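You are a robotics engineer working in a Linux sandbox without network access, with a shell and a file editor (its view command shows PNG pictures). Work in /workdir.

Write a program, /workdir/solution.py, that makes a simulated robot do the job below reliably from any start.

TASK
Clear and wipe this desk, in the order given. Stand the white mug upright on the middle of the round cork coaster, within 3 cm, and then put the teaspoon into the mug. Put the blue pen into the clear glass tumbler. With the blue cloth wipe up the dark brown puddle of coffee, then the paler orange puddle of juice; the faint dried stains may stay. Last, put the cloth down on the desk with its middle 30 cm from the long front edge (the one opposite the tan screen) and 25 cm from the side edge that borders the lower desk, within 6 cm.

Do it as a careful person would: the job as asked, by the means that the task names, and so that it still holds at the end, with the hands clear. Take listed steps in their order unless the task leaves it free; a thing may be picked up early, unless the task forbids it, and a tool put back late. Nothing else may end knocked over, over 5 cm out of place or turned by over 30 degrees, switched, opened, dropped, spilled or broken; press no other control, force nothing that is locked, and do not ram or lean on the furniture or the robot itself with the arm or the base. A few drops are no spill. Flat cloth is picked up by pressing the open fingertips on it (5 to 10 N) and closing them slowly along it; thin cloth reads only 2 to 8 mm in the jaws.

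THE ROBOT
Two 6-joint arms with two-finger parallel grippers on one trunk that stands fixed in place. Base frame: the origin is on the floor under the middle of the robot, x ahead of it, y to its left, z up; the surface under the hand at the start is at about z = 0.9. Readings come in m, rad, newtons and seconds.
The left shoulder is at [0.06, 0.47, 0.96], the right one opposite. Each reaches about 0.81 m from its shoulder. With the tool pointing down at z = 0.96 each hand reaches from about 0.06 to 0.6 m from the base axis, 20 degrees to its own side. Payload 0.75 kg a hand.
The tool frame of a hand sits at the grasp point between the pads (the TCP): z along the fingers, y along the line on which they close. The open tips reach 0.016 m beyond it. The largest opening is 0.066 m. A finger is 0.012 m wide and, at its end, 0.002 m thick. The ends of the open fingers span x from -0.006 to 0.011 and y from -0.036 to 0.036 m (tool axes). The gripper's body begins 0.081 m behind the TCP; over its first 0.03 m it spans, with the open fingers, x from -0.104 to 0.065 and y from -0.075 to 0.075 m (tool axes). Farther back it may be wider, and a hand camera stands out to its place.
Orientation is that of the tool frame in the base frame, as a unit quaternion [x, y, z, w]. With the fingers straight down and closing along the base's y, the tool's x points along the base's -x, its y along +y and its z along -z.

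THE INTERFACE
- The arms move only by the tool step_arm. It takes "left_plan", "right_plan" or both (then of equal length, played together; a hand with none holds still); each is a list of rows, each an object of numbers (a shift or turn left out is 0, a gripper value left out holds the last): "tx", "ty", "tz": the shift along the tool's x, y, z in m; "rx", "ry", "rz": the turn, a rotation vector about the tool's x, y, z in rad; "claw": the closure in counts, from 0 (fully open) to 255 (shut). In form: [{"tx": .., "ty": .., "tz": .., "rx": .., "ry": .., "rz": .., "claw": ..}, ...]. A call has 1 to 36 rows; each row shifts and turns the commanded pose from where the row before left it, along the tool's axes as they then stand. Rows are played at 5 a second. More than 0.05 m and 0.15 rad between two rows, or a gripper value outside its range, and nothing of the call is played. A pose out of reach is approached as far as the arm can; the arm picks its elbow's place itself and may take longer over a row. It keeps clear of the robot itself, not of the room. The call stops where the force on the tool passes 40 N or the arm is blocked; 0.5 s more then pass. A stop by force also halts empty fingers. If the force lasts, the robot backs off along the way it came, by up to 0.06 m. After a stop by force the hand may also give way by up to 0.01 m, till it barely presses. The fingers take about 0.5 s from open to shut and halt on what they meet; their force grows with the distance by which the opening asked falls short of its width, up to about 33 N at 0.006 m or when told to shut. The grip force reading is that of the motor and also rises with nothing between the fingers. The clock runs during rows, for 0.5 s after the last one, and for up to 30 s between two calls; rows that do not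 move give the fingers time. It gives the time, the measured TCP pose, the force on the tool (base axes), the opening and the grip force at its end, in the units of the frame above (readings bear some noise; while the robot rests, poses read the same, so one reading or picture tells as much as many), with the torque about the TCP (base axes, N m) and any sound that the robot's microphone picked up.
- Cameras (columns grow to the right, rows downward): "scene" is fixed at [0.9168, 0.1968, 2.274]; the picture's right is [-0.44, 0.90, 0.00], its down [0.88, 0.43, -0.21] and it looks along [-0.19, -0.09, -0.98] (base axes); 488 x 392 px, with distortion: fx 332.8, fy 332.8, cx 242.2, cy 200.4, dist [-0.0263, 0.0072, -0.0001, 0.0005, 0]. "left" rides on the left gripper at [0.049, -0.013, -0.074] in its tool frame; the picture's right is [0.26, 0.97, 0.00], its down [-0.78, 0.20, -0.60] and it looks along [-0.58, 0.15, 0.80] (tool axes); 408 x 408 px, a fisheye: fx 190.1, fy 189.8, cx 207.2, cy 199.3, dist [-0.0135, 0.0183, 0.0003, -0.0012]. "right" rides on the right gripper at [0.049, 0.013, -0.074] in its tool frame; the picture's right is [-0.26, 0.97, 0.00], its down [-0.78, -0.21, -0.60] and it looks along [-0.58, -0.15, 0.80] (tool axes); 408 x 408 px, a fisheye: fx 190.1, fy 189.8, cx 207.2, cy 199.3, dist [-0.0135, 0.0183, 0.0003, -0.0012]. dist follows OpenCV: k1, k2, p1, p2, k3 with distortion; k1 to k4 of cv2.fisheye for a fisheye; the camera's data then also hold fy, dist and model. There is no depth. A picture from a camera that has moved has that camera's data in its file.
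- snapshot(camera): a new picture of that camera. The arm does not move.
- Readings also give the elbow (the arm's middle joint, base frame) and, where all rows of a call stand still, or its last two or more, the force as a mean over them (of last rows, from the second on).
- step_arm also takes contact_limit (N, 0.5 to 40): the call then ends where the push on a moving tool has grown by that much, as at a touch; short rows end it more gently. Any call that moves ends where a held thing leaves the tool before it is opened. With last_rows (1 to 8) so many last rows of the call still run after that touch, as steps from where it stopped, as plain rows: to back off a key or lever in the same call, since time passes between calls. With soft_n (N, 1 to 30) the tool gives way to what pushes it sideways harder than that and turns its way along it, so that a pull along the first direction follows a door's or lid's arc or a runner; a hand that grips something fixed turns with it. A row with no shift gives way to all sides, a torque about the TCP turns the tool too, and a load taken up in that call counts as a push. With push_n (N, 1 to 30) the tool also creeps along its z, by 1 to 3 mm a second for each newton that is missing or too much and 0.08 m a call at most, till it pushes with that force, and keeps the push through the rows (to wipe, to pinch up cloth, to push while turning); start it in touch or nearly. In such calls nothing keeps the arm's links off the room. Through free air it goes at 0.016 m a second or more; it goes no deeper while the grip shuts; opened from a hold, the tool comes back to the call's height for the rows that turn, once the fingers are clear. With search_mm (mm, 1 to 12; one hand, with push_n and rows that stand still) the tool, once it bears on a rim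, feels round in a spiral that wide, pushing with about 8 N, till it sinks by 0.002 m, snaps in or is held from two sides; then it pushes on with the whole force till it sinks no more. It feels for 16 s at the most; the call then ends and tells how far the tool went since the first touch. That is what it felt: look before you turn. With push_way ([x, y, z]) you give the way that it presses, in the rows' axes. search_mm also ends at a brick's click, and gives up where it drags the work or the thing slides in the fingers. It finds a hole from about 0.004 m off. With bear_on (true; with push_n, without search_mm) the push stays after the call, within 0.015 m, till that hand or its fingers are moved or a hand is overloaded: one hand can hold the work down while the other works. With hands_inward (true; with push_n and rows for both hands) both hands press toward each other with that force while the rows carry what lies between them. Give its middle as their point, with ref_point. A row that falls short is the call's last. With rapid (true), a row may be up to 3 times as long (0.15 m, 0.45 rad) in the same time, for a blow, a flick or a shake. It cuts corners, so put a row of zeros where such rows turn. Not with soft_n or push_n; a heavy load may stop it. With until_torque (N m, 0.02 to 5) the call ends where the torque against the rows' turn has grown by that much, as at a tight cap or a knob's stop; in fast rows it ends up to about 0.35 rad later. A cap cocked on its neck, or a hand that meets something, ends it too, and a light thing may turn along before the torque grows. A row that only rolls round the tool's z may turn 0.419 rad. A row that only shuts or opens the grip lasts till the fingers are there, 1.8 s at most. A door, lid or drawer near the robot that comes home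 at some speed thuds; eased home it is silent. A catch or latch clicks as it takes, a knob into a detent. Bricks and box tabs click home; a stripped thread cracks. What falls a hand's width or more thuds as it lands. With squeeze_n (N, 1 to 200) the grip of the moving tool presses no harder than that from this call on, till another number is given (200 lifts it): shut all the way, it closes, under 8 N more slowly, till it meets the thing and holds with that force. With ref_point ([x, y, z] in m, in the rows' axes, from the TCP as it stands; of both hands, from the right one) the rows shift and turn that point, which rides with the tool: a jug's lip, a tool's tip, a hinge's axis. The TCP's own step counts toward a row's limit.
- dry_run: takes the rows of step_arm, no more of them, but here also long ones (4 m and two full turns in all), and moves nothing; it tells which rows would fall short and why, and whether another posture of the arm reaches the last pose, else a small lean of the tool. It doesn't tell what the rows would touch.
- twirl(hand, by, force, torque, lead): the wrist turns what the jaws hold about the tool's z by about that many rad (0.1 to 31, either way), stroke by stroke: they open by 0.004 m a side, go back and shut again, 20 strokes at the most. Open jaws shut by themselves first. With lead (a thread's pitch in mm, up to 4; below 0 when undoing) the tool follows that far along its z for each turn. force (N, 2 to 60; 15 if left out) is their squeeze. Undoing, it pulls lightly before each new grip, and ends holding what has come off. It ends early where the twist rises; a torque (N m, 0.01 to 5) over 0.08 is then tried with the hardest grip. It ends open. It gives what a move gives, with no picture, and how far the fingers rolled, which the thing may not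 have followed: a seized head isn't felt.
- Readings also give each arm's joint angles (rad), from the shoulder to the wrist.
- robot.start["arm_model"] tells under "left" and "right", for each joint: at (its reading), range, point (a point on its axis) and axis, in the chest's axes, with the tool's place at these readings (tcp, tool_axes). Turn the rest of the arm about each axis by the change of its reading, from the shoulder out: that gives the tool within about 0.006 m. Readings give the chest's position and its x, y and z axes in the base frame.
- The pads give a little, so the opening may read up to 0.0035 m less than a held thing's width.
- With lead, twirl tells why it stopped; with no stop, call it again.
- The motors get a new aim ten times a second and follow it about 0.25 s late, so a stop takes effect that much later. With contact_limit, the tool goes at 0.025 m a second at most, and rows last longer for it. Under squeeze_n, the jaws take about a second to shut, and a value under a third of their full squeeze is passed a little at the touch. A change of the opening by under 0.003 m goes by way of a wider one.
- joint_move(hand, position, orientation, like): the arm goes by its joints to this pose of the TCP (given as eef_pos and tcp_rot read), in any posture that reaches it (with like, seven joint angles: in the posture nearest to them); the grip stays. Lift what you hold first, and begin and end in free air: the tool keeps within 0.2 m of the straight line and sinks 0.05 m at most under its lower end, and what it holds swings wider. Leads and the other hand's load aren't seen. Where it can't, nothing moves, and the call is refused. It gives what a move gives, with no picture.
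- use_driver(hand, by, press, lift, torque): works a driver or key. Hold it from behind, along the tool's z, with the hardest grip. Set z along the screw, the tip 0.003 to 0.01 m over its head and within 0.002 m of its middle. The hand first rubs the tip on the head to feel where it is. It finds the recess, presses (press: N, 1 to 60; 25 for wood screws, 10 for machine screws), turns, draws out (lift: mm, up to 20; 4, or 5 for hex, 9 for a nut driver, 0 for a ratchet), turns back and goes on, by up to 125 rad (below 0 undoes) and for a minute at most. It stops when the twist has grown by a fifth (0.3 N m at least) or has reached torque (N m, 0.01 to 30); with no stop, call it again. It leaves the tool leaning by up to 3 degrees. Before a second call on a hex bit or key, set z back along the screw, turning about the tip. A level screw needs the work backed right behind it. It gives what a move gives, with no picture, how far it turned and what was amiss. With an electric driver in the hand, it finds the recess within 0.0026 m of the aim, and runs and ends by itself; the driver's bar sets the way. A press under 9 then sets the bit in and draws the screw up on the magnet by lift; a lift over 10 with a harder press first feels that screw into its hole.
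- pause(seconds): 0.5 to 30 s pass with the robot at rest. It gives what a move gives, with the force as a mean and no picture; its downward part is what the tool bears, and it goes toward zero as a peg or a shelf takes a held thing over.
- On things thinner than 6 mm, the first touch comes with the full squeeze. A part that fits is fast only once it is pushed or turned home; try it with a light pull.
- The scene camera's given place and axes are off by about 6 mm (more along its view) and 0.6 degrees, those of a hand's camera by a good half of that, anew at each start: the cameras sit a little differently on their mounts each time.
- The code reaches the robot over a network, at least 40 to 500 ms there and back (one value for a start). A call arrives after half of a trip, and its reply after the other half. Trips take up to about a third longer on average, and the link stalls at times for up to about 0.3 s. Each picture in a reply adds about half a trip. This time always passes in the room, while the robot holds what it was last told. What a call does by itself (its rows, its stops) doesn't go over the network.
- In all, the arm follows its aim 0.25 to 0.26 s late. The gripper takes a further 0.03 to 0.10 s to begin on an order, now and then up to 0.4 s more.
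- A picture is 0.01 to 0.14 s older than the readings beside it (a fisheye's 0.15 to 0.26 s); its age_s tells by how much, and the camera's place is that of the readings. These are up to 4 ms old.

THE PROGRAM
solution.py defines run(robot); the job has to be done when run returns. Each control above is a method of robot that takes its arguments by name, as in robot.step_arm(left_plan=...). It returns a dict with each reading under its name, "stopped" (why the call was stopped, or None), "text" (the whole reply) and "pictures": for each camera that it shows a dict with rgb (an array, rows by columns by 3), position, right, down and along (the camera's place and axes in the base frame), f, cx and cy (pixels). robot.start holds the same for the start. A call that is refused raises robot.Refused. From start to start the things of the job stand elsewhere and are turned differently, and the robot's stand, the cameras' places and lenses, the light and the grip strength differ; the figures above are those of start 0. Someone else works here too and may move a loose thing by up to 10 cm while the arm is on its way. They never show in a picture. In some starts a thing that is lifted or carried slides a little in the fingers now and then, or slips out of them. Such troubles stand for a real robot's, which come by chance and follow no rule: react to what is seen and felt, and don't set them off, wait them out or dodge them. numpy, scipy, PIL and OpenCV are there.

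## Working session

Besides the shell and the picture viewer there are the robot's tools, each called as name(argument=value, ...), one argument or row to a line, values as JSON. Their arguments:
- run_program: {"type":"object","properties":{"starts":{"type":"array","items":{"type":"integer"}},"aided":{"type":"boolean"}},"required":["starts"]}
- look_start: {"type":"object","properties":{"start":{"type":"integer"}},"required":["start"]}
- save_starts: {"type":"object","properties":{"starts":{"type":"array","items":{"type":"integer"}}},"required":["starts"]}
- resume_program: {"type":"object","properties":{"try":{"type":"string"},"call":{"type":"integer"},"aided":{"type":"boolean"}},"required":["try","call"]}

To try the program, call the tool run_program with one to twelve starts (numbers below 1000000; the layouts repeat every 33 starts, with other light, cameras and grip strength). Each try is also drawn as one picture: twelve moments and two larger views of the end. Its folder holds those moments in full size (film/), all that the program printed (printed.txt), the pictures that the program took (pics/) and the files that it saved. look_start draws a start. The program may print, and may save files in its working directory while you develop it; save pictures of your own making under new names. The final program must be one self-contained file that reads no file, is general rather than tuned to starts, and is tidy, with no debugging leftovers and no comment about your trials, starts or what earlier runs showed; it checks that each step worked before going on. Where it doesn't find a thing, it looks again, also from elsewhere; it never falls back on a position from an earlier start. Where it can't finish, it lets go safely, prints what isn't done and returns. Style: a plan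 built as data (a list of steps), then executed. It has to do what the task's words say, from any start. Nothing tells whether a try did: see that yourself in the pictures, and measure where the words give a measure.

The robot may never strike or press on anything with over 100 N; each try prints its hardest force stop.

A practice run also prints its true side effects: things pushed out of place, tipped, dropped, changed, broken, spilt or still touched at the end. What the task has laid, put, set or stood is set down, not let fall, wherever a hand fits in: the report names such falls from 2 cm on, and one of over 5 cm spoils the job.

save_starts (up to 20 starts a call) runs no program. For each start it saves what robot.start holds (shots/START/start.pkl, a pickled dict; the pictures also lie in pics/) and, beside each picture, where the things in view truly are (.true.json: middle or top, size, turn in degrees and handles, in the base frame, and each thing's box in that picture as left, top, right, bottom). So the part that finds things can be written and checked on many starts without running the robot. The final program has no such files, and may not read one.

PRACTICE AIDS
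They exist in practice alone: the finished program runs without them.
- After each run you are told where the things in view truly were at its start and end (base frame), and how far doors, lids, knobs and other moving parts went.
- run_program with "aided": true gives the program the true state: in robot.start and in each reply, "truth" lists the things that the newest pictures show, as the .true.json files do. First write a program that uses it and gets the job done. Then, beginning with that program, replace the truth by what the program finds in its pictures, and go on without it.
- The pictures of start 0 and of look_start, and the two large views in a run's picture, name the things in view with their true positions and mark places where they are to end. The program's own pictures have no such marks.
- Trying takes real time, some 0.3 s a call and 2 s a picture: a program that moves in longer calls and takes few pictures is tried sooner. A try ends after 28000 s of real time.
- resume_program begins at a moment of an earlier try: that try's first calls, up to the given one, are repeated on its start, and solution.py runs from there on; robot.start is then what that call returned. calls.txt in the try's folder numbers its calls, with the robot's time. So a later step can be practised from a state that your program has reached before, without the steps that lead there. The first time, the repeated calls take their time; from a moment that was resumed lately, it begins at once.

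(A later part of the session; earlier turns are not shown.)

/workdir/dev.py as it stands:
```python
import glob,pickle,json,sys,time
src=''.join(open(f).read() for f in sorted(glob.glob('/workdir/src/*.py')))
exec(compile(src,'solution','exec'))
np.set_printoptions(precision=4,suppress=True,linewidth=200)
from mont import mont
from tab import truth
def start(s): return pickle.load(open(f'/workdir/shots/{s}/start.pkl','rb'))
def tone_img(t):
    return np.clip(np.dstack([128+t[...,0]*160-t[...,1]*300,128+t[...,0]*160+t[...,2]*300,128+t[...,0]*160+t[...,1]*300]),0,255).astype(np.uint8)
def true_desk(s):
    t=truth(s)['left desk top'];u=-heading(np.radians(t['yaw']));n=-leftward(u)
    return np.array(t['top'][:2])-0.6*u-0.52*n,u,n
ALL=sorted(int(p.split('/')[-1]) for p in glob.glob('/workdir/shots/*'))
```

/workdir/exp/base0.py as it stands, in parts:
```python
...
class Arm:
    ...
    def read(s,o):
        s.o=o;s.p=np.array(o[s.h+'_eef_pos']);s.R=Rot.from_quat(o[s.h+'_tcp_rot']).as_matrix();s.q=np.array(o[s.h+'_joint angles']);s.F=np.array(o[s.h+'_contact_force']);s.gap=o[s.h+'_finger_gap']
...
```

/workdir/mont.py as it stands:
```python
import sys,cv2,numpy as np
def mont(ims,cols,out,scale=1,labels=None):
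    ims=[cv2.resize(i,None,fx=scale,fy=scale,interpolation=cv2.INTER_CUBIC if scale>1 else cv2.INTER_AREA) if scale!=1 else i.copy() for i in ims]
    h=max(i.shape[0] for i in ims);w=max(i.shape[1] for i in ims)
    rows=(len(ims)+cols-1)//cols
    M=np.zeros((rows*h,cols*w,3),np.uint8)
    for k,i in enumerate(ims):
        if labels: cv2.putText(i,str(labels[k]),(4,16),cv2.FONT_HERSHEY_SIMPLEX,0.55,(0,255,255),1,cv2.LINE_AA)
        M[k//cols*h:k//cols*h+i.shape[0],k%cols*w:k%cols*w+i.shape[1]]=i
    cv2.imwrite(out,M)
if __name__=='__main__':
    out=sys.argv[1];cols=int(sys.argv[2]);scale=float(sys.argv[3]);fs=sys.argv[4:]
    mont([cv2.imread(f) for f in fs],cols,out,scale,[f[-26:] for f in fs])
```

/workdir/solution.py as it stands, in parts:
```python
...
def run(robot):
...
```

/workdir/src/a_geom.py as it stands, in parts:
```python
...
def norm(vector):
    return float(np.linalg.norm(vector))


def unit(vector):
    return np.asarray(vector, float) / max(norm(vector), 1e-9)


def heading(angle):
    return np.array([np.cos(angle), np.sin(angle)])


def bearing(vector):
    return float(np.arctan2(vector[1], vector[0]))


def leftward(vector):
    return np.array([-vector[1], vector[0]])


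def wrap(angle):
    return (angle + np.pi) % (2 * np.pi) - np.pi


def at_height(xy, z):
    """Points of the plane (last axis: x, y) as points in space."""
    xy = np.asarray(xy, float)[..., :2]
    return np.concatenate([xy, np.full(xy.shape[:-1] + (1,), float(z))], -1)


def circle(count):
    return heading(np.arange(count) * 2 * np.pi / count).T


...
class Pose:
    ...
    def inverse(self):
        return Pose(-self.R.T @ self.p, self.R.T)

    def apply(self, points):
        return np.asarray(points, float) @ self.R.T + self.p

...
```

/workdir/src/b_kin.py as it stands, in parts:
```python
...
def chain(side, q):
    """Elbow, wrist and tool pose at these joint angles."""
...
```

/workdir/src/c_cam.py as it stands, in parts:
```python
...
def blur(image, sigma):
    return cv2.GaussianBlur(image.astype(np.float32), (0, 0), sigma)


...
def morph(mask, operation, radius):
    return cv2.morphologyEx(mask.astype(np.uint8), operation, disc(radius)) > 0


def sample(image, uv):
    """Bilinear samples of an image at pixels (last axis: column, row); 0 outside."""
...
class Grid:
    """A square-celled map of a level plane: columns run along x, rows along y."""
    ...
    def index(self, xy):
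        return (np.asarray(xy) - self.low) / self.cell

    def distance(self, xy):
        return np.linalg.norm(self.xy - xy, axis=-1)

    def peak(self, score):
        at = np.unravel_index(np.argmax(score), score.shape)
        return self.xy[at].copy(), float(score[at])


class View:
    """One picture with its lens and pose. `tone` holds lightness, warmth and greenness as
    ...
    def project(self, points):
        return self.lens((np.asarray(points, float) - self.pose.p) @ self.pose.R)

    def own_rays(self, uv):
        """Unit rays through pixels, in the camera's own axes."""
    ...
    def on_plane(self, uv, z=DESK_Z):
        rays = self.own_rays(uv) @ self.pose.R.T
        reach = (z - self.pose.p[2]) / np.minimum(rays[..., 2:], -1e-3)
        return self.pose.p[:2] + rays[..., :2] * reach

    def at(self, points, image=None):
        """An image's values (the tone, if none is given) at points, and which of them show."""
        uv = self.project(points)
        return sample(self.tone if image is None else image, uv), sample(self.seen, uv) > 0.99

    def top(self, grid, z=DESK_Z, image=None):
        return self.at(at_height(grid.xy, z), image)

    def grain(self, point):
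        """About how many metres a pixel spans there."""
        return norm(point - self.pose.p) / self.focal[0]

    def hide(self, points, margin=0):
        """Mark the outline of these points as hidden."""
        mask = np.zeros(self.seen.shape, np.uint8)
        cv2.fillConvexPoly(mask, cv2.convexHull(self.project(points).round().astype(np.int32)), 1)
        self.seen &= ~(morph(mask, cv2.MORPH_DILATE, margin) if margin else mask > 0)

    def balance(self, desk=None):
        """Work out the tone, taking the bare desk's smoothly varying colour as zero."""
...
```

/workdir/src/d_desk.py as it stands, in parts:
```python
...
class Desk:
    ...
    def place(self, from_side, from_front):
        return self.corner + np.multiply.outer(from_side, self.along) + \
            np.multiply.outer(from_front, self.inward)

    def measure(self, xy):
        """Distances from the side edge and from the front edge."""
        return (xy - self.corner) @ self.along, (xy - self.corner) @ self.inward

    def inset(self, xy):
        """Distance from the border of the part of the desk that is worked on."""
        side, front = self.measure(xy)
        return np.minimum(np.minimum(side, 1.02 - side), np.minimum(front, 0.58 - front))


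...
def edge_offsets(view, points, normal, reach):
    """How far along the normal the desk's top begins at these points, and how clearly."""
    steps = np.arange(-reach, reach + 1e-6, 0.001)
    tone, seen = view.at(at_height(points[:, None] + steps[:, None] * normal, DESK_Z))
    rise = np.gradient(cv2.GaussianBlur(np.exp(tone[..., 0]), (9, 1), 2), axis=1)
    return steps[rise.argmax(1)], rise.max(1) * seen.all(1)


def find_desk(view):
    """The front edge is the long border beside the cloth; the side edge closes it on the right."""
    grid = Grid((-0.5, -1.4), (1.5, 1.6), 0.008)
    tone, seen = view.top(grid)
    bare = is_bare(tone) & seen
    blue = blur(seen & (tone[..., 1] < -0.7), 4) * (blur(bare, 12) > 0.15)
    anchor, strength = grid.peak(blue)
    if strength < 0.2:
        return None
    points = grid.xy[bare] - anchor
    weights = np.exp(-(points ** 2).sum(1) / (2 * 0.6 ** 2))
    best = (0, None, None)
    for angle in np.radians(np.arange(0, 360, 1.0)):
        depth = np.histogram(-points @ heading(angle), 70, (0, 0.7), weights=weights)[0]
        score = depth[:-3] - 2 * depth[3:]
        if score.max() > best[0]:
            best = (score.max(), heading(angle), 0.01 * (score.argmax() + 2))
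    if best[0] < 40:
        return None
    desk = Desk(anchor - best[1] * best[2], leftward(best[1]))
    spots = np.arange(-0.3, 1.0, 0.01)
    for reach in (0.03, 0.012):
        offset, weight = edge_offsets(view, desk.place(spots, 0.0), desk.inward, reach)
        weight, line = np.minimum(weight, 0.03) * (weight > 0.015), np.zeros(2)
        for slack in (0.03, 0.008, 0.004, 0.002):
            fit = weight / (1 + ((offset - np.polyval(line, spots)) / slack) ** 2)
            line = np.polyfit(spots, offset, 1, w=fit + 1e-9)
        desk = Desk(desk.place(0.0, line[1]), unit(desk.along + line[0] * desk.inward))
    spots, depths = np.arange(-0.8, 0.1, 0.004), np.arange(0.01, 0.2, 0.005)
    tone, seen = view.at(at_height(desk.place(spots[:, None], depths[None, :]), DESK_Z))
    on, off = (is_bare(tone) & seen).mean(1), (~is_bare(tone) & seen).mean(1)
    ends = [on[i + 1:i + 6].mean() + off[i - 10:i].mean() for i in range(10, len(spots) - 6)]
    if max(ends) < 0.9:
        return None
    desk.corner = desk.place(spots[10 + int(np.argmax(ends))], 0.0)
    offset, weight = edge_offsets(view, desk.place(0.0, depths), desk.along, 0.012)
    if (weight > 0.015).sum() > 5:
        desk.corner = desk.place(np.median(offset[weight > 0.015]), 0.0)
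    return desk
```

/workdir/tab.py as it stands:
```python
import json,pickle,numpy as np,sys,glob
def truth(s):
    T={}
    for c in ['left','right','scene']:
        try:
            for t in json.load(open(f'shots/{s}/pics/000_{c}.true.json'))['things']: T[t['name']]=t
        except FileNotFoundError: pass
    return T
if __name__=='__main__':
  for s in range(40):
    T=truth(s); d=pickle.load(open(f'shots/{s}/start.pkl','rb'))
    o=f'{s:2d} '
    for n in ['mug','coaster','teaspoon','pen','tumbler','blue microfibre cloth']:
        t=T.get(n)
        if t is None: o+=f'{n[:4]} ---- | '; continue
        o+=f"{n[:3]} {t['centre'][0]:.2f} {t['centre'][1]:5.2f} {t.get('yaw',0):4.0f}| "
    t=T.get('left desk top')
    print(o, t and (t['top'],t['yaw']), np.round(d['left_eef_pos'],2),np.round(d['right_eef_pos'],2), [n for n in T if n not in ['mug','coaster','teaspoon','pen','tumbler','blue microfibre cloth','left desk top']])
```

View /workdir/v/a.png

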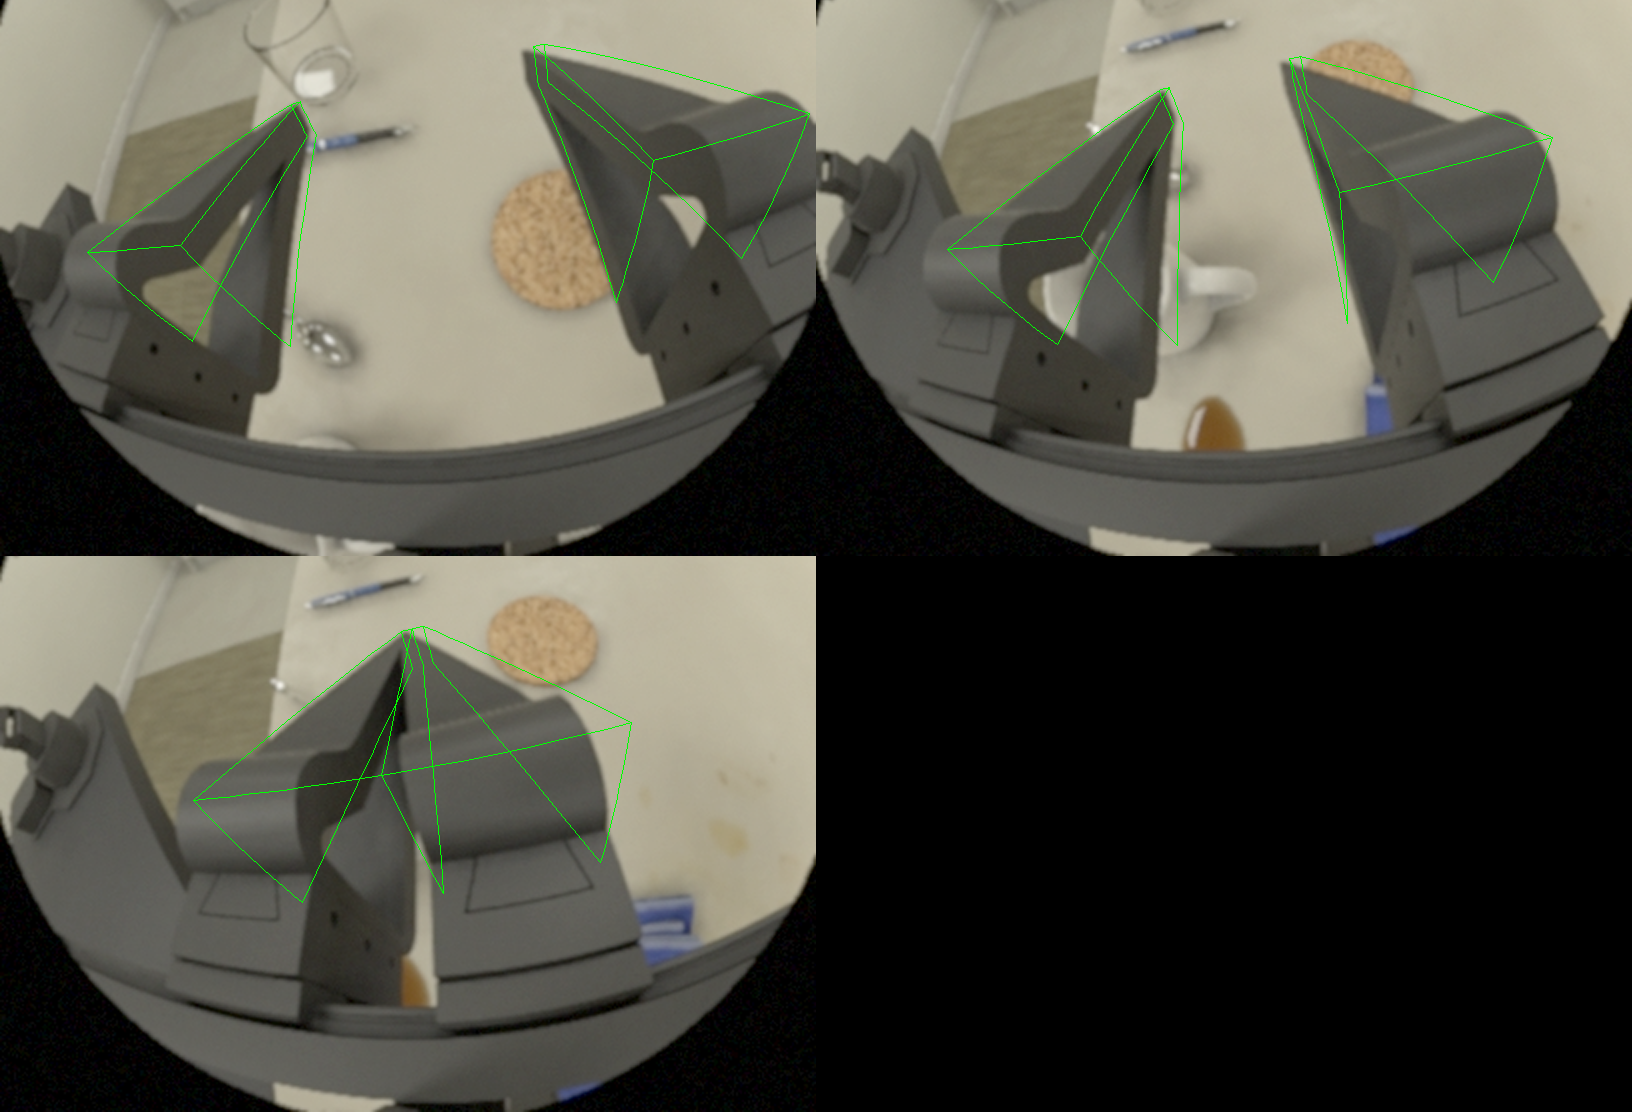

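```bash
cd /workdir; cat >> src/c_cam.py <<'E'
# The hand's shape in tool axes. A finger's y counts outward from its inner face.
FINGER_TIP = np.array([[x, y, z] for x, depth, z in ((0.006, 0.002, TIP), (0.018, 0.026, -0.045))
                       for x in (-x, x) for y in (0, depth)])
FINGER_ROOT = np.array([[x, y, z] for x in (-0.022, 0.023) for y in (0, 0.032)
                        for z in (-0.04, -0.075)])
HAND_BODY = np.array([[x, y, z] for x in (-0.104, 0.065) for y in (-0.075, 0.075)
                      for z in (-0.081, -0.13)])
BALL = np.array([unit((x, y, z)) for x in (-1, 0, 1) for y in (-1, 0, 1) for z in (-1, 0, 1)
                 if (x, y, z) != (0, 0, 0)])


def finger_parts(gap):
    return [(part + (0, gap / 2, 0)) * (1, sign, 1)
            for part in (FINGER_TIP, FINGER_ROOT) for sign in (1, -1)]


def hide_arm(view, side, q, gap):
    """Mask an arm that the picture shows from outside."""
    elbow, wrist, tool = chain(side, q)
    shoulder = SHOULDER[side]
    links = ((shoulder - 0.06 * UP, shoulder, 0.075), (shoulder, elbow, 0.065),
             (elbow, wrist, 0.055), (wrist, tool.apply((0, 0, -0.11)), 0.05))
    for a, b, radius in links:
        view.hide(np.vstack([a + radius * BALL, b + radius * BALL]), 3)
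    view.hide(tool.apply(HAND_BODY), 3)
    view.hide(tool.apply(np.vstack(finger_parts(gap))), 4)


def hide_own_hand(view, tool, gap, margin):
    """Mask the fingers and the rail in the picture of that hand's camera."""
    for part in finger_parts(gap):
        between = part[:, None] + np.linspace(0, 1, 5)[:, None, None, None] * (part - part[:, None])
        view.hide(tool.apply(between.reshape(-1, 3)), margin)
    rays = view.own_rays(view.pixels[::4, ::4]) @ view.pose.R.T @ tool.R
    ahead = (rays[..., 2] > -0.14 * rays[..., 0]).astype(np.float32)
    view.seen &= sample(ahead, np.minimum(view.pixels / 4, np.array(ahead.shape[::-1]) - 1)) > 0.5


E
python - <<'E'
import re
s=open('/workdir/src/d_desk.py').read()
a=s.index("    points = grid.xy[bare] - anchor");b=s.index("    spots = np.arange(-0.3, 1.0, 0.01)")
s=s[:a]+'''    on, off = grid.xy[bare] - anchor, grid.xy[seen & ~bare] - anchor
    angles, scores, depths = np.radians(np.arange(0, 360, 2.0)), [], []
    for angle in angles:
        inside, outside = (np.histogram(-p @ heading(angle), 50, (0, 0.5),
                                        weights=np.exp(-(p ** 2).sum(1) / 0.4))[0] for p in (on, off))
        step = (inside - outside)[:-3] - (inside - outside)[3:]
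        scores.append(step.max())
        depths.append(0.01 * (step.argmax() + 2))
    best = int(np.argmax(np.array(scores) + np.roll(scores, -len(angles) // 4)))
    if scores[best] < 50:
        return None
    desk = Desk(anchor - heading(angles[best]) * depths[best], leftward(heading(angles[best])))
'''+s[b:]
a=s.index("    ends = [");b=s.index("    offset, weight = edge_offsets(view, desk.place(0.0, depths)")
s=s[:a]+'''    ends = np.cumsum(off - on)
    end = int(np.argmax(ends))
    if off[max(end - 8, 0):end + 1].max() < 0.15:
        return None
    desk.corner = desk.place(spots[end], 0.0)
'''+s[b:]
s=s.replace("np.arange(-0.8, 0.1, 0.004), np.arange(0.01, 0.2, 0.005)","np.arange(-0.55, 0.2, 0.004), np.arange(0.01, 0.13, 0.004)")
open('/workdir/src/d_desk.py','w').write(s)
E
cat >> dev.py <<'E'
def rd(d,h): return Pose(np.array(d[h+'_eef_pos']),Rotation.from_quat(d[h+'_tcp_rot']).as_matrix())
def qq(d,h): return np.delete(d[h+'_joint angles'],2)
def scene_view(d,pic=None):
    v=View(pic or d['pictures']['scene'])
    for h in ('left','right'): hide_arm(v,h,qq(d,h),d[h+'_finger_gap'])
    return v.balance()
E
cat > exp/t.py <<'E'
exec(open('dev.py').read())
E=[];ims=[];TP=[]
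for s in ALL:
    D=start(s);t0=time.time();v=scene_view(D);d=find_desk(v);dt=time.time()-t0
    c,u,n=true_desk(s)
    if s in (1,22,9,34): ims.append((v.rgb[...,::-1]*(0.6+0.8*v.seen[...,None]*1.0)+(~v.seen)[...,None]*np.array([0,0,50])).clip(0,255).astype(np.uint8))
    w=View(D['pictures']['right']);T=rd(D,'right')
    r=[]
    for sg in (1,-1):
        uv=w.project(T.apply([0.006,sg*0.034,0.016]));i=np.round(uv).astype(int)
        g=w.rgb[i[1]-16:i[1]+17,i[0]-16:i[0]+17].max(-1).astype(float)
        m=g<(np.percentile(g,3)+np.percentile(g,80))/2
        k,lab=cv2.connectedComponents(m.astype(np.uint8));big=np.bincount(lab[-1][lab[-1]>0]).argmax() if m[-1].any() else 0
        yy,xx=np.nonzero(lab==big);j=np.argmin(yy+sg*0.4*xx);r+=[xx[j]-16+i[0]-uv[0],yy[j]-16+i[1]-uv[1]]
    TP.append(r)
    if s in (1,2,3,4):
        hide_own_hand(w,T,D['right_finger_gap'],4);ims.append((w.rgb[...,::-1]*1.4+(~w.seen)[...,None]*np.array([0,0,50])).clip(0,255).astype(np.uint8))
    if d is None: print(s,'none');continue
    e=np.r_[(d.corner-c)@u*1e3,(d.corner-c)@n*1e3,np.degrees(wrap(bearing(d.along)-bearing(u)))];E.append(e)
    if np.abs(e[:2]).max()>35 or abs(e[2])>1.2: print(s,e)
print(dt,np.mean(E,0),np.std(E,0));print(np.percentile(TP,[5,16,50,84,95],axis=0))
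mont(ims,4,'v/a.png')
E
python exp/t.py
```

```text
0 [ 62.252  -15.1246  -0.3987]
3 none
6 none
10 none
12 none
15 none
19 [-105.669    12.8589   -0.1036]
21 none
23 none
26 none
28 none
31 none
33 none
34 [-77.3194  23.2324  -0.2199]
37 none
39 none
47 [-150.5462   -3.4989   -0.3694]
49 [-36.6838 -14.9632  -0.0217]
51 none
52 none
55 none
56 none
57 none
61 none
75 [-40.2978 -11.7327  -0.6769]
0.2280566692352295 [-8.2193  0.5318  0.0332] [28.3525 10.9972  0.3677]
[[-11.2704 -16.2016  -9.7517 -11.2147]
 [ -7.3432 -13.1984  -4.7519  -8.7074]
 [ -2.8307  -6.1604  -0.1538  -4.7277]
 [  4.0455   0.1962   3.8366   0.5534]
 [ 10.7418   4.3318   8.3729   1.9902]]
```

View /workdir/v/a.png

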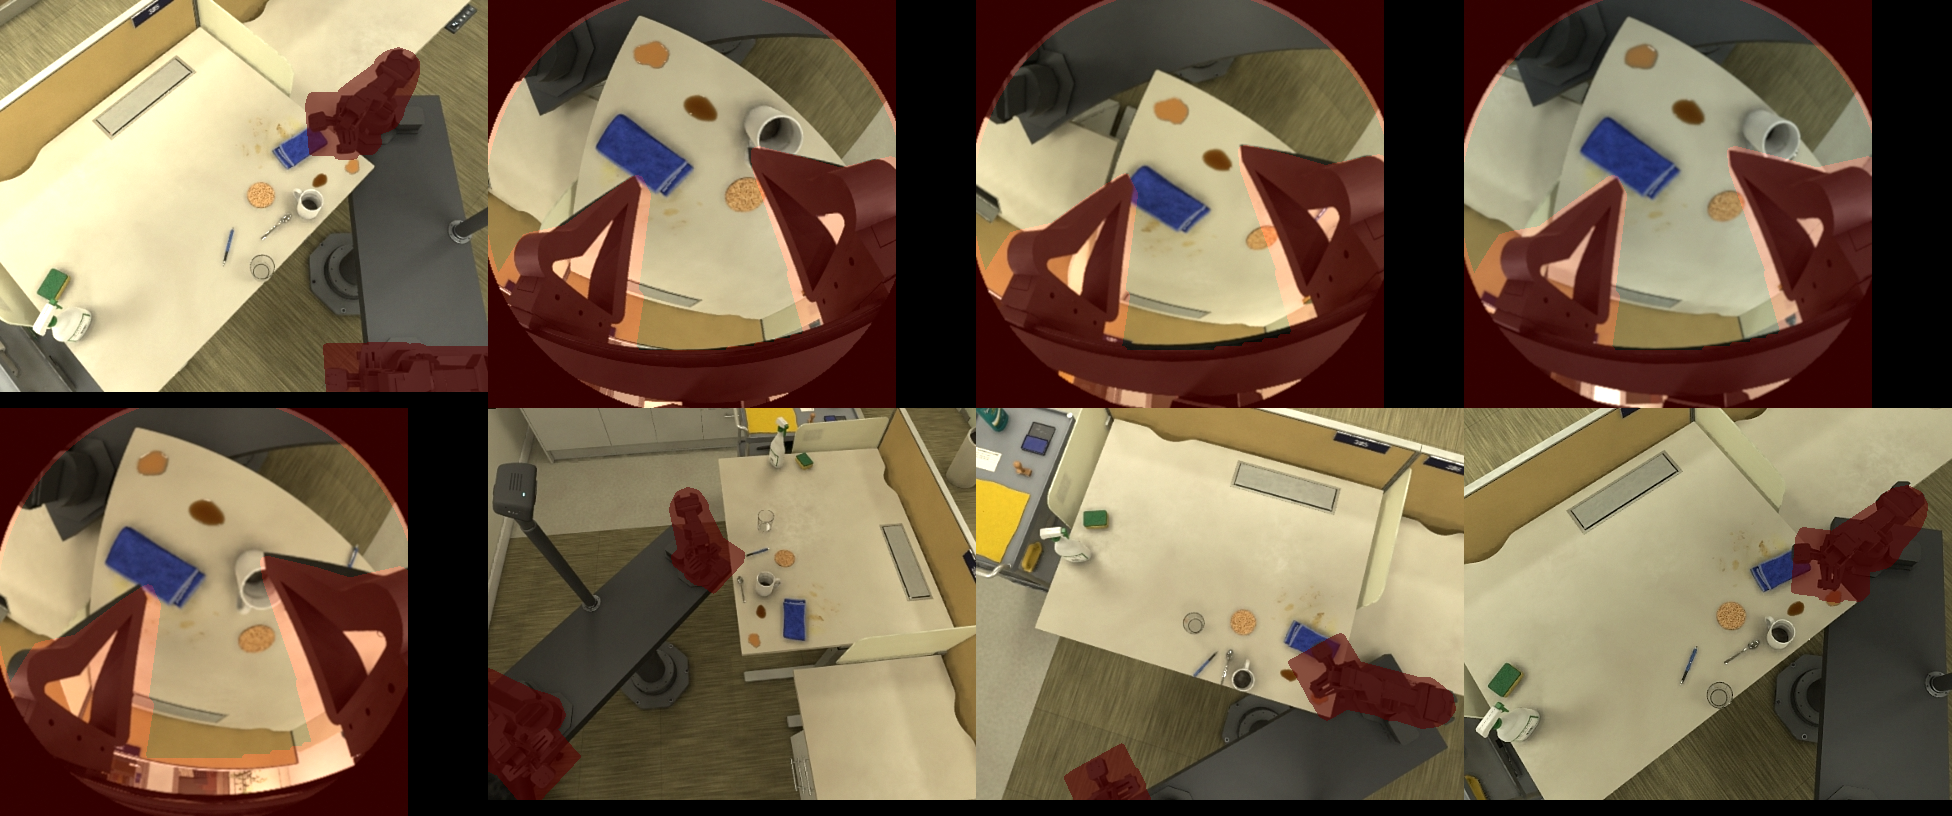

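```bash
cd /workdir; cat > exp/t.py <<'E'
exec(open('dev.py').read())
from scipy.optimize import minimize
VS=[]
for s in ALL:
    if s%33==9: continue
    D=start(s);w=View(D['pictures']['right']);T=rd(D,'right');w.pose=T.inverse()@w.pose
    VS.append((w,np.clip(w.colour[...,0],3.9,4.6),D['right_finger_gap']))
def offs(par):
    x0,x1,x2,x3,d=par
    F=np.array([[x,y,z] for xs,dep,z in (((x0,x1),0.002,TIP),((x2,x3),d,-0.045)) for x in xs for y in (0,dep)])
    out=[]
    for w,img,gap in VS:
        r=[]
        for sg in (1,-1):
            P=(F+(0,gap/2,0))*(1,sg,1);P=(P[:,None]+np.linspace(0,1,5)[:,None,None,None]*(P-P[:,None])).reshape(-1,3)
            c=np.round(w.project([0.004,sg*0.034,0.008])).astype(int)
            m=np.ones((61*4,61*4),np.float32);cv2.fillConvexPoly(m,cv2.convexHull(((w.project(P)-c+30.5)*4-0.5).round().astype(np.int32)),0)
            m=cv2.resize(m,(61,61),interpolation=cv2.INTER_AREA)
            R=cv2.matchTemplate(img[c[1]-50:c[1]+51,c[0]-50:c[0]+51],m,cv2.TM_CCOEFF_NORMED)
            R=cv2.resize(R,(161,161),interpolation=cv2.INTER_CUBIC)
            j=np.unravel_index(R.argmax(),R.shape);r+=[(j[1]-80)*41/161,(j[0]-80)*41/161,R.max()]
        out.append(r)
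    return np.array(out)
def f(p):
    o=offs(np.array(p)*1e-3);return -np.median(o[:,[2,5]],0).sum()+0.002*(np.mean(o[:,[0,1,3,4]],0)**2).sum()
p=[-3,9,-12,20,24]
r=minimize(f,p,method='Nelder-Mead',options=dict(maxfev=120,initial_simplex=np.vstack([p,p+np.eye(5)*3])))
o=offs(r.x*1e-3);print(r.x,r.fun);print(o.mean(0),o.std(0));print(np.percentile(o,[2,16,50,84,98],axis=0));print(np.corrcoef(o[:,[0,1,3,4]].T))
E
time python exp/t.py
```

```text
[ -1.3762   9.0844 -10.1879  22.6658  22.2123] -1.7094544283162452
[ 1.7723  0.6848  0.9416 -0.351   0.8156  0.7734] [4.2712 5.4403 0.044  6.6647 7.469  0.1342]
[[ -6.015   -9.8553   0.8299 -11.0878 -20.3727   0.5771]
 [ -2.2919  -4.156    0.8928  -5.1747  -2.6281   0.623 ]
 [  1.4006  -0.2547   0.9619  -0.5093   1.7826   0.7563]
 [  5.9386   5.9386   0.9745   3.8097   7.3851   0.9419]
 [ 11.755   11.2457   0.9811  18.147   11.4596   0.9904]]
[[ 1.     -0.1718  0.329  -0.0461]
 [-0.1718  1.      0.2399  0.457 ]
 [ 0.329   0.2399  1.     -0.5085]
 [-0.0461  0.457  -0.5085  1.    ]]
real	0m16.362s
user	0m15.763s
sys	0m0.520s
```

```bash
cd /workdir; python - <<'E'
s=open('/workdir/src/c_cam.py').read()
a=s.index("FINGER_TIP =");b=s.index("HAND_BODY =")
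s=s[:a]+'''FINGER_TIP = np.array([[x, y, z] for xs, depth, z in (((-0.0015, 0.009), 0.002, TIP),
                                                      ((-0.01, 0.0225), 0.023, -0.045))
                       for x in xs for y in (0, depth)])
FINGER_ROOT = np.array([[x, y, z] for x in (-0.012, 0.025) for y in (0, 0.03)
                        for z in (-0.041, -0.075)])
'''+s[b:]
s=s.replace("-0.14 * rays","-0.2 * rays")
open('/workdir/src/c_cam.py','w').write(s)
s=open('/workdir/src/d_desk.py').read()
s=s.replace("if off[max(end - 8, 0):end + 1].max() < 0.15:","if min(off[max(end - 3, 0):end + 1].max(), on[end:end + 5].max()) < 0.45:")
open('/workdir/src/d_desk.py','w').write(s)
E
cat > src/e_find.py <<'E'
# ---------------------------------------------------------------------------------------------
# Finding the things
# ---------------------------------------------------------------------------------------------
@dataclass
class Thing:
    """`angle` points to a mug's handle, a spoon's bowl or a pen's tip, or along a cloth."""
    xy: np.ndarray
    angle: float = 0.0
    score: float = 0.0
    outline: np.ndarray = field(default_factory=lambda: np.zeros((0, 2)))
    area: float = 0.0

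    def ends(self):
        half = heading(self.angle) * STICK_LENGTH / 2
        return self.xy - half, self.xy + half


def ramp(value, zero, one):
    return np.clip((value - zero) / (one - zero), 0, 1)


def climb(score, start, steps, rounds=4):
    """Pattern search for the nearest maximum of a score."""
    here, steps = np.array(start, float), np.diag(steps).astype(float)
    best = score(here)
    for _ in range(rounds):
        for _ in range(12):
            tries = np.vstack([here + steps, here - steps])
            values = [score(t) for t in tries]
            if max(values) <= best:
                break
            here, best = tries[int(np.argmax(values))], max(values)
        steps /= 2
    return here, best


def spread(image, kernel):
    """Weighted mean of an image under a kernel, at every cell."""
    return cv2.filter2D(image.astype(np.float32), -1, (kernel / kernel.sum()).astype(np.float32),
                        borderType=cv2.BORDER_CONSTANT)


def ring(grid, inner, outer):
    reach = int(outer / grid.cell) + 1
    radius = np.hypot(*np.mgrid[-reach:reach + 1, -reach:reach + 1]) * grid.cell
    return ramp(radius, inner - grid.cell, inner) * ramp(radius, outer + grid.cell, outer)


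def cup_points(thing, radius=MUG_RADIUS, handle=False):
    rim = thing.xy + radius * circle(16)
    if handle:
        rim = thing.xy + np.array([[r, s] for r in (0.035, 0.078) for s in (-0.008, 0.008)]) @ \
            np.array([heading(thing.angle), leftward(heading(thing.angle))])
    return np.vstack([at_height(rim, DESK_Z + 0.015 * handle), at_height(rim, DESK_Z + MUG_HEIGHT)])


class Survey:
    """Looks for things in one picture, over the desk or only near a given spot. What has been
    found is blotted out, so that it is not taken for something else."""

    def __init__(self, view, desk, near=None, reach=0.2):
        self.view, self.desk = view, desk
        if near is None:
            corners = desk.place(np.array([-0.06, -0.06, 1.05, 1.05]),
                                 np.array([-0.06, 0.6, -0.06, 0.6]))
            self.grid = Grid(corners.min(0), corners.max(0), 0.0025)
        else:
            self.grid = Grid.around(near, reach, 0.002)
        self.inset = desk.inset(self.grid.xy)
        self.tone, self.seen = view.top(self.grid)
        self.taken = np.zeros(view.seen.shape, np.uint8)

    def cells(self, metres):
        return metres / self.grid.cell

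    def blot(self, points, margin=0.006):
        points = np.asarray(points, float)
        mask = np.zeros_like(self.taken)
        hull = cv2.convexHull(self.view.project(points).round().astype(np.int32))
        cv2.fillConvexPoly(mask, hull, 1)
        self.taken |= morph(mask, cv2.MORPH_DILATE, min(margin / self.view.grain(points.mean(0)), 12))

    def blot_thing(self, name, thing):
        if name in ("mug", "tumbler"):
            self.blot(cup_points(thing), 0.005)
            if name == "mug":
                self.blot(cup_points(thing, handle=True), 0.005)
        elif name in ("pen", "spoon"):
            self.blot(at_height(thing.ends(), DESK_Z + 0.005), 0.011)
            if name == "spoon":
                bowl = thing.xy + 0.048 * heading(thing.angle)
                self.blot(at_height(bowl + 0.018 * circle(8), DESK_Z + 0.005))
        else:
            self.blot(at_height(thing.outline, DESK_Z + 0.003), 0.012 if name == "cloth" else 0.006)

    def free(self, z=DESK_Z):
        """Cells of that level which show and are not blotted out."""
        taken, seen = self.view.top(self.grid, z, self.taken)
        return seen & (taken < 0.5)

    def patches(self, mask):
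        """The connected patches of a mask as things, the largest first."""
        found = []
        for contour in cv2.findContours(mask.astype(np.uint8), cv2.RETR_EXTERNAL,
                                        cv2.CHAIN_APPROX_NONE)[0]:
            m = cv2.moments(contour)
            if m["m00"] > 0:
                centre = self.grid.low + np.array([m["m10"], m["m01"]]) / m["m00"] * self.grid.cell
                angle = 0.5 * np.arctan2(2 * m["mu11"], m["mu20"] - m["mu02"])
                found.append(Thing(centre, angle, 1.0, self.grid.low + contour[:, 0] * self.grid.cell,
                                   m["m00"] * self.grid.cell ** 2))
        return sorted(found, key=lambda thing: -thing.area)

    def detail(self):
        """The picture's fine marks: its tone less the tone of the surroundings."""
        spot = at_height(self.grid.xy.mean((0, 1)), DESK_Z)
        size = 2 * int(np.clip(0.022 / self.view.grain(spot), 3, 30)) + 1
        coded = np.clip(self.view.tone * (100, 200, 200) + 128, 0, 255).astype(np.uint8)
        wide = np.clip((cv2.medianBlur(coded, size) - 128.0) / (100, 200, 200),
                       (-0.35, -0.04, -0.04), (0.2, 0.04, 0.04))
        return (self.view.tone - wide).astype(np.float32)

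    def cloth(self):
        blue = self.seen & (self.tone[..., 1] < -0.5) & (self.inset > -0.05)
        blue = morph(morph(blue, cv2.MORPH_CLOSE, self.cells(0.004)), cv2.MORPH_OPEN, self.cells(0.011))
        found = self.patches(blue)
        return found[0] if found and found[0].area > 0.0015 else None

    def coaster(self):
        cork = ramp(self.view.tone[..., 1], 0.15, 0.35) * ramp(self.view.tone[..., 0], -0.65, -0.45)
        level = DESK_Z + COASTER_HEIGHT
        flat = self.view.top(self.grid, level, cork)[0] * self.free() * (self.inset > 0)
        xy, fill = self.grid.peak(spread(flat, ring(self.grid, 0.02, 0.048)))
        if fill < 0.33:
            return None
        spokes = circle(48)[:, None] * np.array([-0.004, -0.002, 0.002, 0.004])[:, None]

        def border(xy):
            points = at_height(xy + COASTER_RADIUS * circle(48)[:, None] + spokes, level - 0.002)
            values, seen = self.view.at(points, cork)
            return np.mean(seen.all(1) * np.maximum(values @ (0.5, 0.5, -0.5, -0.5), 0))

        starts = xy + np.vstack([[0, 0], 0.008 * circle(8), 0.016 * circle(12)])
        xy, score = climb(border, max(starts, key=border), (0.004, 0.004))
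        return Thing(xy, 0.0, score, xy + COASTER_RADIUS * circle(32)) if score > 0.2 else None

    def puddles(self):
        """The coffee and the juice; either may be None."""
        wet = self.free() & (self.tone[..., 1] > 0.42) & (self.inset > 0.004)
        found = {"coffee": None, "juice": None}
        for patch in self.patches(morph(wet, cv2.MORPH_CLOSE, self.cells(0.006))):
            inside = wet & (self.grid.distance(patch.xy) < 0.02)
            if patch.area > 4e-4 and inside.any():
                name = "coffee" if np.median(self.tone[inside, 0]) < -0.7 else "juice"
                found[name] = found[name] or patch
        return found

    def mug(self):
        view, level = self.view, DESK_Z + MUG_HEIGHT
        light, warmth = view.tone[..., 0], view.tone[..., 1]
        china = ramp(warmth, -0.03, -0.1) * ramp(warmth, -0.5, -0.35)
        white = (china * ramp(light, -0.65, -0.4)).astype(np.float32)
        free = self.free(level) & (self.inset > -0.03)
        rim = spread(view.top(self.grid, level, white)[0] * free, ring(self.grid, 0.033, 0.038))
        hollow = np.maximum(china, ramp(light, -0.4, -0.8) * ramp(np.abs(warmth + 0.1), 0.4, 0.3))
        inside = spread(view.top(self.grid, level, hollow)[0] * free, ring(self.grid, 0, 0.03))
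        rough = rim * inside * (self.inset > 0)
        xy, fill = self.grid.peak(rough)
        if fill < 0.15:
            return None
        step = max(0.0045, 1.6 * view.grain(at_height(xy, level)))
        radii = MUG_RADIUS - MUG_WALL / 2 + np.array([-step, 0, step])
        spokes = circle(48)[:, None] * radii[:, None]

        def ridge(xy):
            tone, seen = view.at(at_height(xy + spokes, level))
            inner = np.clip(tone[:, 1, 0] - tone[:, 0, 0], -0.1, 0.2)
            outer = np.clip(tone[:, 1, 0] - tone[:, 2, 0] + tone[:, 2, 1] - tone[:, 1, 1], -0.1, 0.2)
            pale = ramp(tone[:, 1, 0], -0.6, -0.3) * ramp(np.abs(tone[:, 1, 1] + 0.15), 0.25, 0.15)
            return np.mean(seen.all(1) * pale * (inner + outer + 2 * np.minimum(inner, outer))) / 0.8

        starts = self.grid.xy[::2, ::2][(rough > 0.7 * fill)[::2, ::2]]
        xy, score = climb(ridge, max([xy, *starts], key=ridge), (0.002, 0.002), 3)
        if score < 0.1:
            return None
        return Thing(xy, self.handle(xy, white), score)

    def handle(self, xy, white):
        """The direction in which a mug's handle stands out from its body."""
        body = np.zeros_like(self.taken)
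        hull = cv2.convexHull(self.view.project(cup_points(Thing(xy), 0.043)).round().astype(np.int32))
        beside = white * (1 - cv2.fillConvexPoly(body, hull, 1))
        angles = np.arange(72) * np.pi / 36
        loop = ((0.05, 0.078), (0.06, 0.077), (0.068, 0.07), (0.073, 0.058), (0.07, 0.042))
        points = np.stack([at_height(xy + r * circle(72), DESK_Z + z) for r, z in loop], 1)
        values, seen = self.view.at(points, beside)
        total = (values * seen).mean(1)
        total = total + 0.5 * (np.roll(total, 1) + np.roll(total, -1))
        return float(wrap(angles[np.argmax(total - 0.5 * np.minimum(np.roll(total, 5), np.roll(total, -5)))]))

    def tumbler(self):
        view, level = self.view, DESK_Z + GLASS_HEIGHT
        marks = ramp(-self.detail()[..., 0], 0.02, 0.12).astype(np.float32)
        on_desk = self.desk.inset(view.on_plane(view.pixels)) > 0.006
        usable = (on_desk & view.seen & (self.taken == 0)).astype(np.float32)

        def ring_score(z, radius):
            dark, use = (view.top(self.grid, z, image)[0] for image in (marks * usable, usable))
            means = [spread(dark, k) / (spread(use, k) + 0.12) for k in
                     (ring(self.grid, r - 0.0008, r + 0.0008) for r in radius + np.array([-0.008, 0, 0.008]))]
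            return means[1] - 0.5 * (means[0] + means[2])

        rough = ring_score(level, GLASS_RADIUS - 0.001) + 0.5 * ring_score(DESK_Z + 0.012, 0.027)
        xy, score = self.grid.peak(rough * (self.inset > 0.01))
        if score < 0.25:
            return None
        soft = blur(marks * usable, 0.7)
        rim = (GLASS_RADIUS - 0.001) * circle(64)
        xy, _ = climb(lambda xy: view.at(at_height(xy + rim, level), soft)[0].mean(), xy, (0.001, 0.001), 2)
        return Thing(xy, 0.0, score)

    def stick(self, parts, least):
        """The best match of a long thing, given as (image, weight, points along and across it)."""
        level, coarse = DESK_Z + 0.005, Grid(self.grid.low, self.grid.xy[-1, -1], 0.004)
        on_desk = self.desk.inset(self.view.on_plane(self.view.pixels)) > 0.003
        usable = (on_desk & self.view.seen & (self.taken == 0)).astype(np.float32)
        parts = [((image * usable).astype(np.float32), weight, points) for image, weight, points in parts]
        maps = [cv2.resize(blur(self.view.top(self.grid, level, image)[0], self.cells(0.0015)),
                           coarse.xy.shape[1::-1], interpolation=cv2.INTER_AREA) for image, _, _ in parts]

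        def turned(points, angle):
            return points @ np.array([heading(angle), leftward(heading(angle))])

        def match(state):
            return sum(weight * self.view.at(at_height(state[:2] + turned(points, state[2]), level),
                                             image)[0].mean() for image, weight, points in parts)

        allowed, peaks = self.desk.inset(coarse.xy) > 0, []
        for angle in np.radians(np.arange(0, 360, 6)):
            total = 0
            for flat, (_, weight, points) in zip(maps, parts):
                kernel = np.zeros((51, 51), np.float32)
                column, row = (np.round(turned(points, angle) / coarse.cell).astype(int) + 25).T
                np.add.at(kernel, (row, column), 1)
                total = total + weight * spread(flat, kernel)
            xy, score = coarse.peak(total * allowed)
            peaks.append((score, *xy, angle))
        fits = [climb(match, peak[1:], (0.003, 0.003, 0.04), 3) for peak in sorted(peaks)[-4:]]
        state, score = max(fits, key=lambda fit: fit[1])
        return Thing(state[:2], float(wrap(state[2])), score) if score > least else None

    def pen(self):
        light, warmth = self.view.tone[..., 0], self.view.tone[..., 1]
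        blue, dark = ramp(warmth, -0.15, -0.6), ramp(light, -0.2, -0.8)
        return self.stick([(blue, 0.6, strip(-0.066, 0.018, 0.002)), (dark, 0.5, strip(-0.066, 0.06, 0.002)),
                           (blue, -0.15, strip(0.03, 0.06, 0.002)),
                           (np.maximum(blue, dark), -0.8, np.vstack([
                               strip(-0.06, 0.06, 0.015), strip(-0.086, -0.078, 0.002),
                               strip(0.074, 0.082, 0.002)]))], 0.25)

    def spoon(self):
        light, warmth, _ = np.moveaxis(self.detail(), -1, 0)
        steel = ramp(np.hypot(light / 0.3, np.minimum(warmth, 0) / 0.12), 0.15, 1.0) * \
            ramp(np.abs(warmth), 0.45, 0.25)
        bowl = np.vstack([circle(12) * (0.017, 0.01), circle(6) * (0.008, 0.005)]) + (0.048, 0)
        around = np.vstack([strip(-0.07, 0.014, 0.014), strip(-0.086, -0.078, 0.002),
                            (circle(16) * (0.031, 0.023) + (0.048, 0))[np.r_[0:7, 10:16]]])
        return self.stick([(steel, 0.6, strip(-0.067, 0.026, 0.0015)), (steel, 0.4, bowl),
                           (steel, -1.0, around)], 0.3)


def strip(start, end, half_width):
    return np.array([[s, w] for s in np.arange(start, end + 1e-6, 0.004) for w in (-half_width, half_width)])


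def find_things(view, desk, near=None, reach=0.2,
                names=("cloth", "coaster", "puddles", "mug", "pen", "spoon", "tumbler")):
    survey, things = Survey(view, desk, near, reach), {}
    for name in names:
        found = getattr(survey, name)()
        for key, thing in (found if name == "puddles" else {name: found}).items():
            if thing is not None:
                things[key] = thing
                survey.blot_thing(key, thing)
    return things


E
cat > exp/evalscene.py <<'E'
exec(open('dev.py').read())
E={};t0=time.time()
for s in ALL:
    D=start(s);v=View(D['pictures']['scene']).balance();c,u,n=true_desk(s);T=truth(s)
    # stand-in desk: true one, shifted by the coaster's apparent offset
    d=Desk(c,u);co=Survey(v,d).coaster();off=co.xy-T['coaster']['centre'][:2];d=Desk(c+off,u)
    v=scene_view(D).balance(d);F=find_things(v,d)
    for k,tn in [('mug','mug'),('pen','pen'),('spoon','teaspoon'),('tumbler','tumbler'),('cloth','blue microfibre cloth'),('coffee',0),('juice',0)]:
        if k not in F:
            if k not in('juice','cloth'): print(s,k,'missing')
            continue
        if not tn: E.setdefault(k,[]).append([*np.array(d.measure(F[k].xy))*1e3,F[k].area*1e4,0]);continue
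        t=T[tn];xy=np.array(t['centre'][:2]);yaw=np.radians(t.get('yaw',0))
        if k=='mug': xy=xy-0.019*heading(yaw)
        e=F[k].xy-off-xy;e=np.array([e@heading(yaw),e@leftward(heading(yaw))])*1e3;a=np.degrees(wrap(F[k].angle-yaw)) if k in('mug','pen','spoon') else 0
        E.setdefault(k,[]).append([*e,a,F[k].score])
        if k!='cloth' and (norm(e)>8 or abs(a)>15): print(s,k,e.round(),round(a),round(F[k].score,2))
print((time.time()-t0)/len(ALL))
for k,e in E.items(): e=np.array(e);print(k,len(e),'med',np.median(e,0).round(2),'std',e.std(0).round(2),'minscore',np.sort(e[:,3])[:4].round(2))
E
python exp/evalscene.py
```

```text
17 mug [3. 2.] -110 0.79
20 mug [ 6. -3.] 170 0.21
22 mug [-0.  1.] 90 0.83
25 mug [ 4. -1.] -110 0.64
25 spoon [-12.   1.] -2 0.6
35 mug [4. 2.] -125 0.6
37 pen [12.  1.] 1 0.71
38 mug [ 6. -3.] -155 0.32
42 mug missing
42 spoon [27. 22.] -4 0.55
50 mug [3. 0.] -110 0.7
53 mug [ 6. -0.] -155 0.28
54 mug [11.  1.] 0 0.46
55 mug [ 5. -1.] 85 0.7
56 pen [ 8. -1.] 1 0.76
64 mug [-1. -4.] 155 0.53
75 pen [ 8. -0.] 0 0.45
90 mug [2. 4.] -110 0.32
90 spoon [-7. -5.] -3 0.66
124 spoon [-11.  -1.] 1 0.63
141 mug [ 3. -4.] -165 0.37
141 spoon [ 8. 21.] -9 0.45
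3.256244736909866
mug 79 med [ 1.28  0.36 -0.    0.59] std [ 2.53  2.19 50.75  0.14] minscore [0.21 0.28 0.29 0.32]
pen 80 med [2.07 1.01 0.13 0.61] std [2.8  1.59 0.57 0.11] minscore [0.33 0.36 0.39 0.39]
spoon 80 med [ 0.59 -0.37 -0.29  0.78] std [4.55 3.84 1.69 0.1 ] minscore [0.45 0.48 0.51 0.51]
tumbler 80 med [-0.24 -0.14  0.    0.78] std [2.02 2.19 0.   0.1 ] minscore [0.45 0.47 0.52 0.55]
cloth 80 med [-1.95  0.34  0.    1.  ] std [14.6   8.73  0.    0.  ] minscore [1. 1. 1. 1.]
coffee 80 med [189.27 109.3   16.45   0.  ] std [4.21 2.31 2.84 0.  ] minscore [0. 0. 0. 0.]
juice 56 med [60.13 59.36 15.3   0.  ] std [3.89 3.7  3.4  0.  ] minscore [0. 0. 0. 0.]
```

```bash
cd /workdir; cat >> dev.py <<'E'
def draw(v,F,scale=4,crop=None,tone=False):
    im=cv2.resize(tone_img(v.tone) if tone else np.clip(v.rgb[...,::-1]*1.25,0,255).astype(np.uint8),None,fx=scale,fy=scale,interpolation=cv2.INTER_CUBIC)
    im[cv2.resize(v.seen.astype(np.uint8),im.shape[1::-1],interpolation=cv2.INTER_NEAREST)==0,2]=90
    def pl(P,closed=False,col=(0,255,0)): cv2.polylines(im,[((v.project(P)+0.5)*scale-0.5).round().astype(np.int32)],closed,col,1)
    for k,t in F.items():
        if k in('mug','tumbler'):
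            z=DESK_Z+(MUG_HEIGHT if k=='mug' else GLASS_HEIGHT);pl(at_height(t.xy+0.039*circle(40),z),True)
            if k=='mug': pl(at_height([t.xy+r*heading(t.angle) for r in (0.04,0.078)],0.975))
        elif k in('pen','spoon'):
            a,b=t.ends();pl(at_height(np.linspace(a,b,8),0.905));pl(at_height(b+0.004*circle(8),0.905),True,(0,0,255))
        elif len(t.outline): pl(at_height(t.outline,0.902),True)
    if crop is not None:
        c=(v.project(crop[0])*scale).astype(int);r=crop[1]*scale;im=np.pad(im,((r,r),(r,r),(0,0)))[c[1]:c[1]+2*r,c[0]:c[0]+2*r]
    return np.ascontiguousarray(im)
E
cat > exp/t.py <<'E'
exec(open('dev.py').read())
ims=[];L=[17,20,22,38,42,141,90,64,54,25]
for s in L:
    D=start(s);v=View(D['pictures']['scene']).balance();c,u,n=true_desk(s);T=truth(s)
    d=Desk(c,u);co=Survey(v,d).coaster();off=co.xy-T['coaster']['centre'][:2];d=Desk(c+off,u)
    v=scene_view(D).balance(d);F=find_things(v,d)
    ims.append(draw(v,F,5,(np.array(T['mug']['centre']),36)))
mont(ims,5,'v/a.png',1,L)
import cProfile,pstats
cProfile.run('find_things(v,d)','/tmp/p');pstats.Stats('/tmp/p').sort_stats('tottime').print_stats(8)
E
python exp/t.py | tail -14 | cut -c1-150
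```

```text
   Ordered by: internal time
   List reduced from 205 to 8 due to restriction <8>

   ncalls  tottime  percall  cumtime  percall filename:lineno(function)
      435    2.271    0.005    2.271    0.005 {filter2D}
     1309    0.174    0.000    0.198    0.000 solution:228(lens)
        3    0.123    0.041    0.223    0.074 solution:248(own_rays)
     1817    0.064    0.000    0.064    0.000 {method 'reduce' of 'numpy.ufunc' objects}
        2    0.042    0.021    2.595    1.298 solution:642(stick)
     1294    0.039    0.000    0.179    0.000 solution:245(project)
     3917    0.036    0.000    0.036    0.000 {method 'astype' of 'numpy.ndarray' objects}
     2566    0.032    0.000    0.032    0.000 {remap}
```

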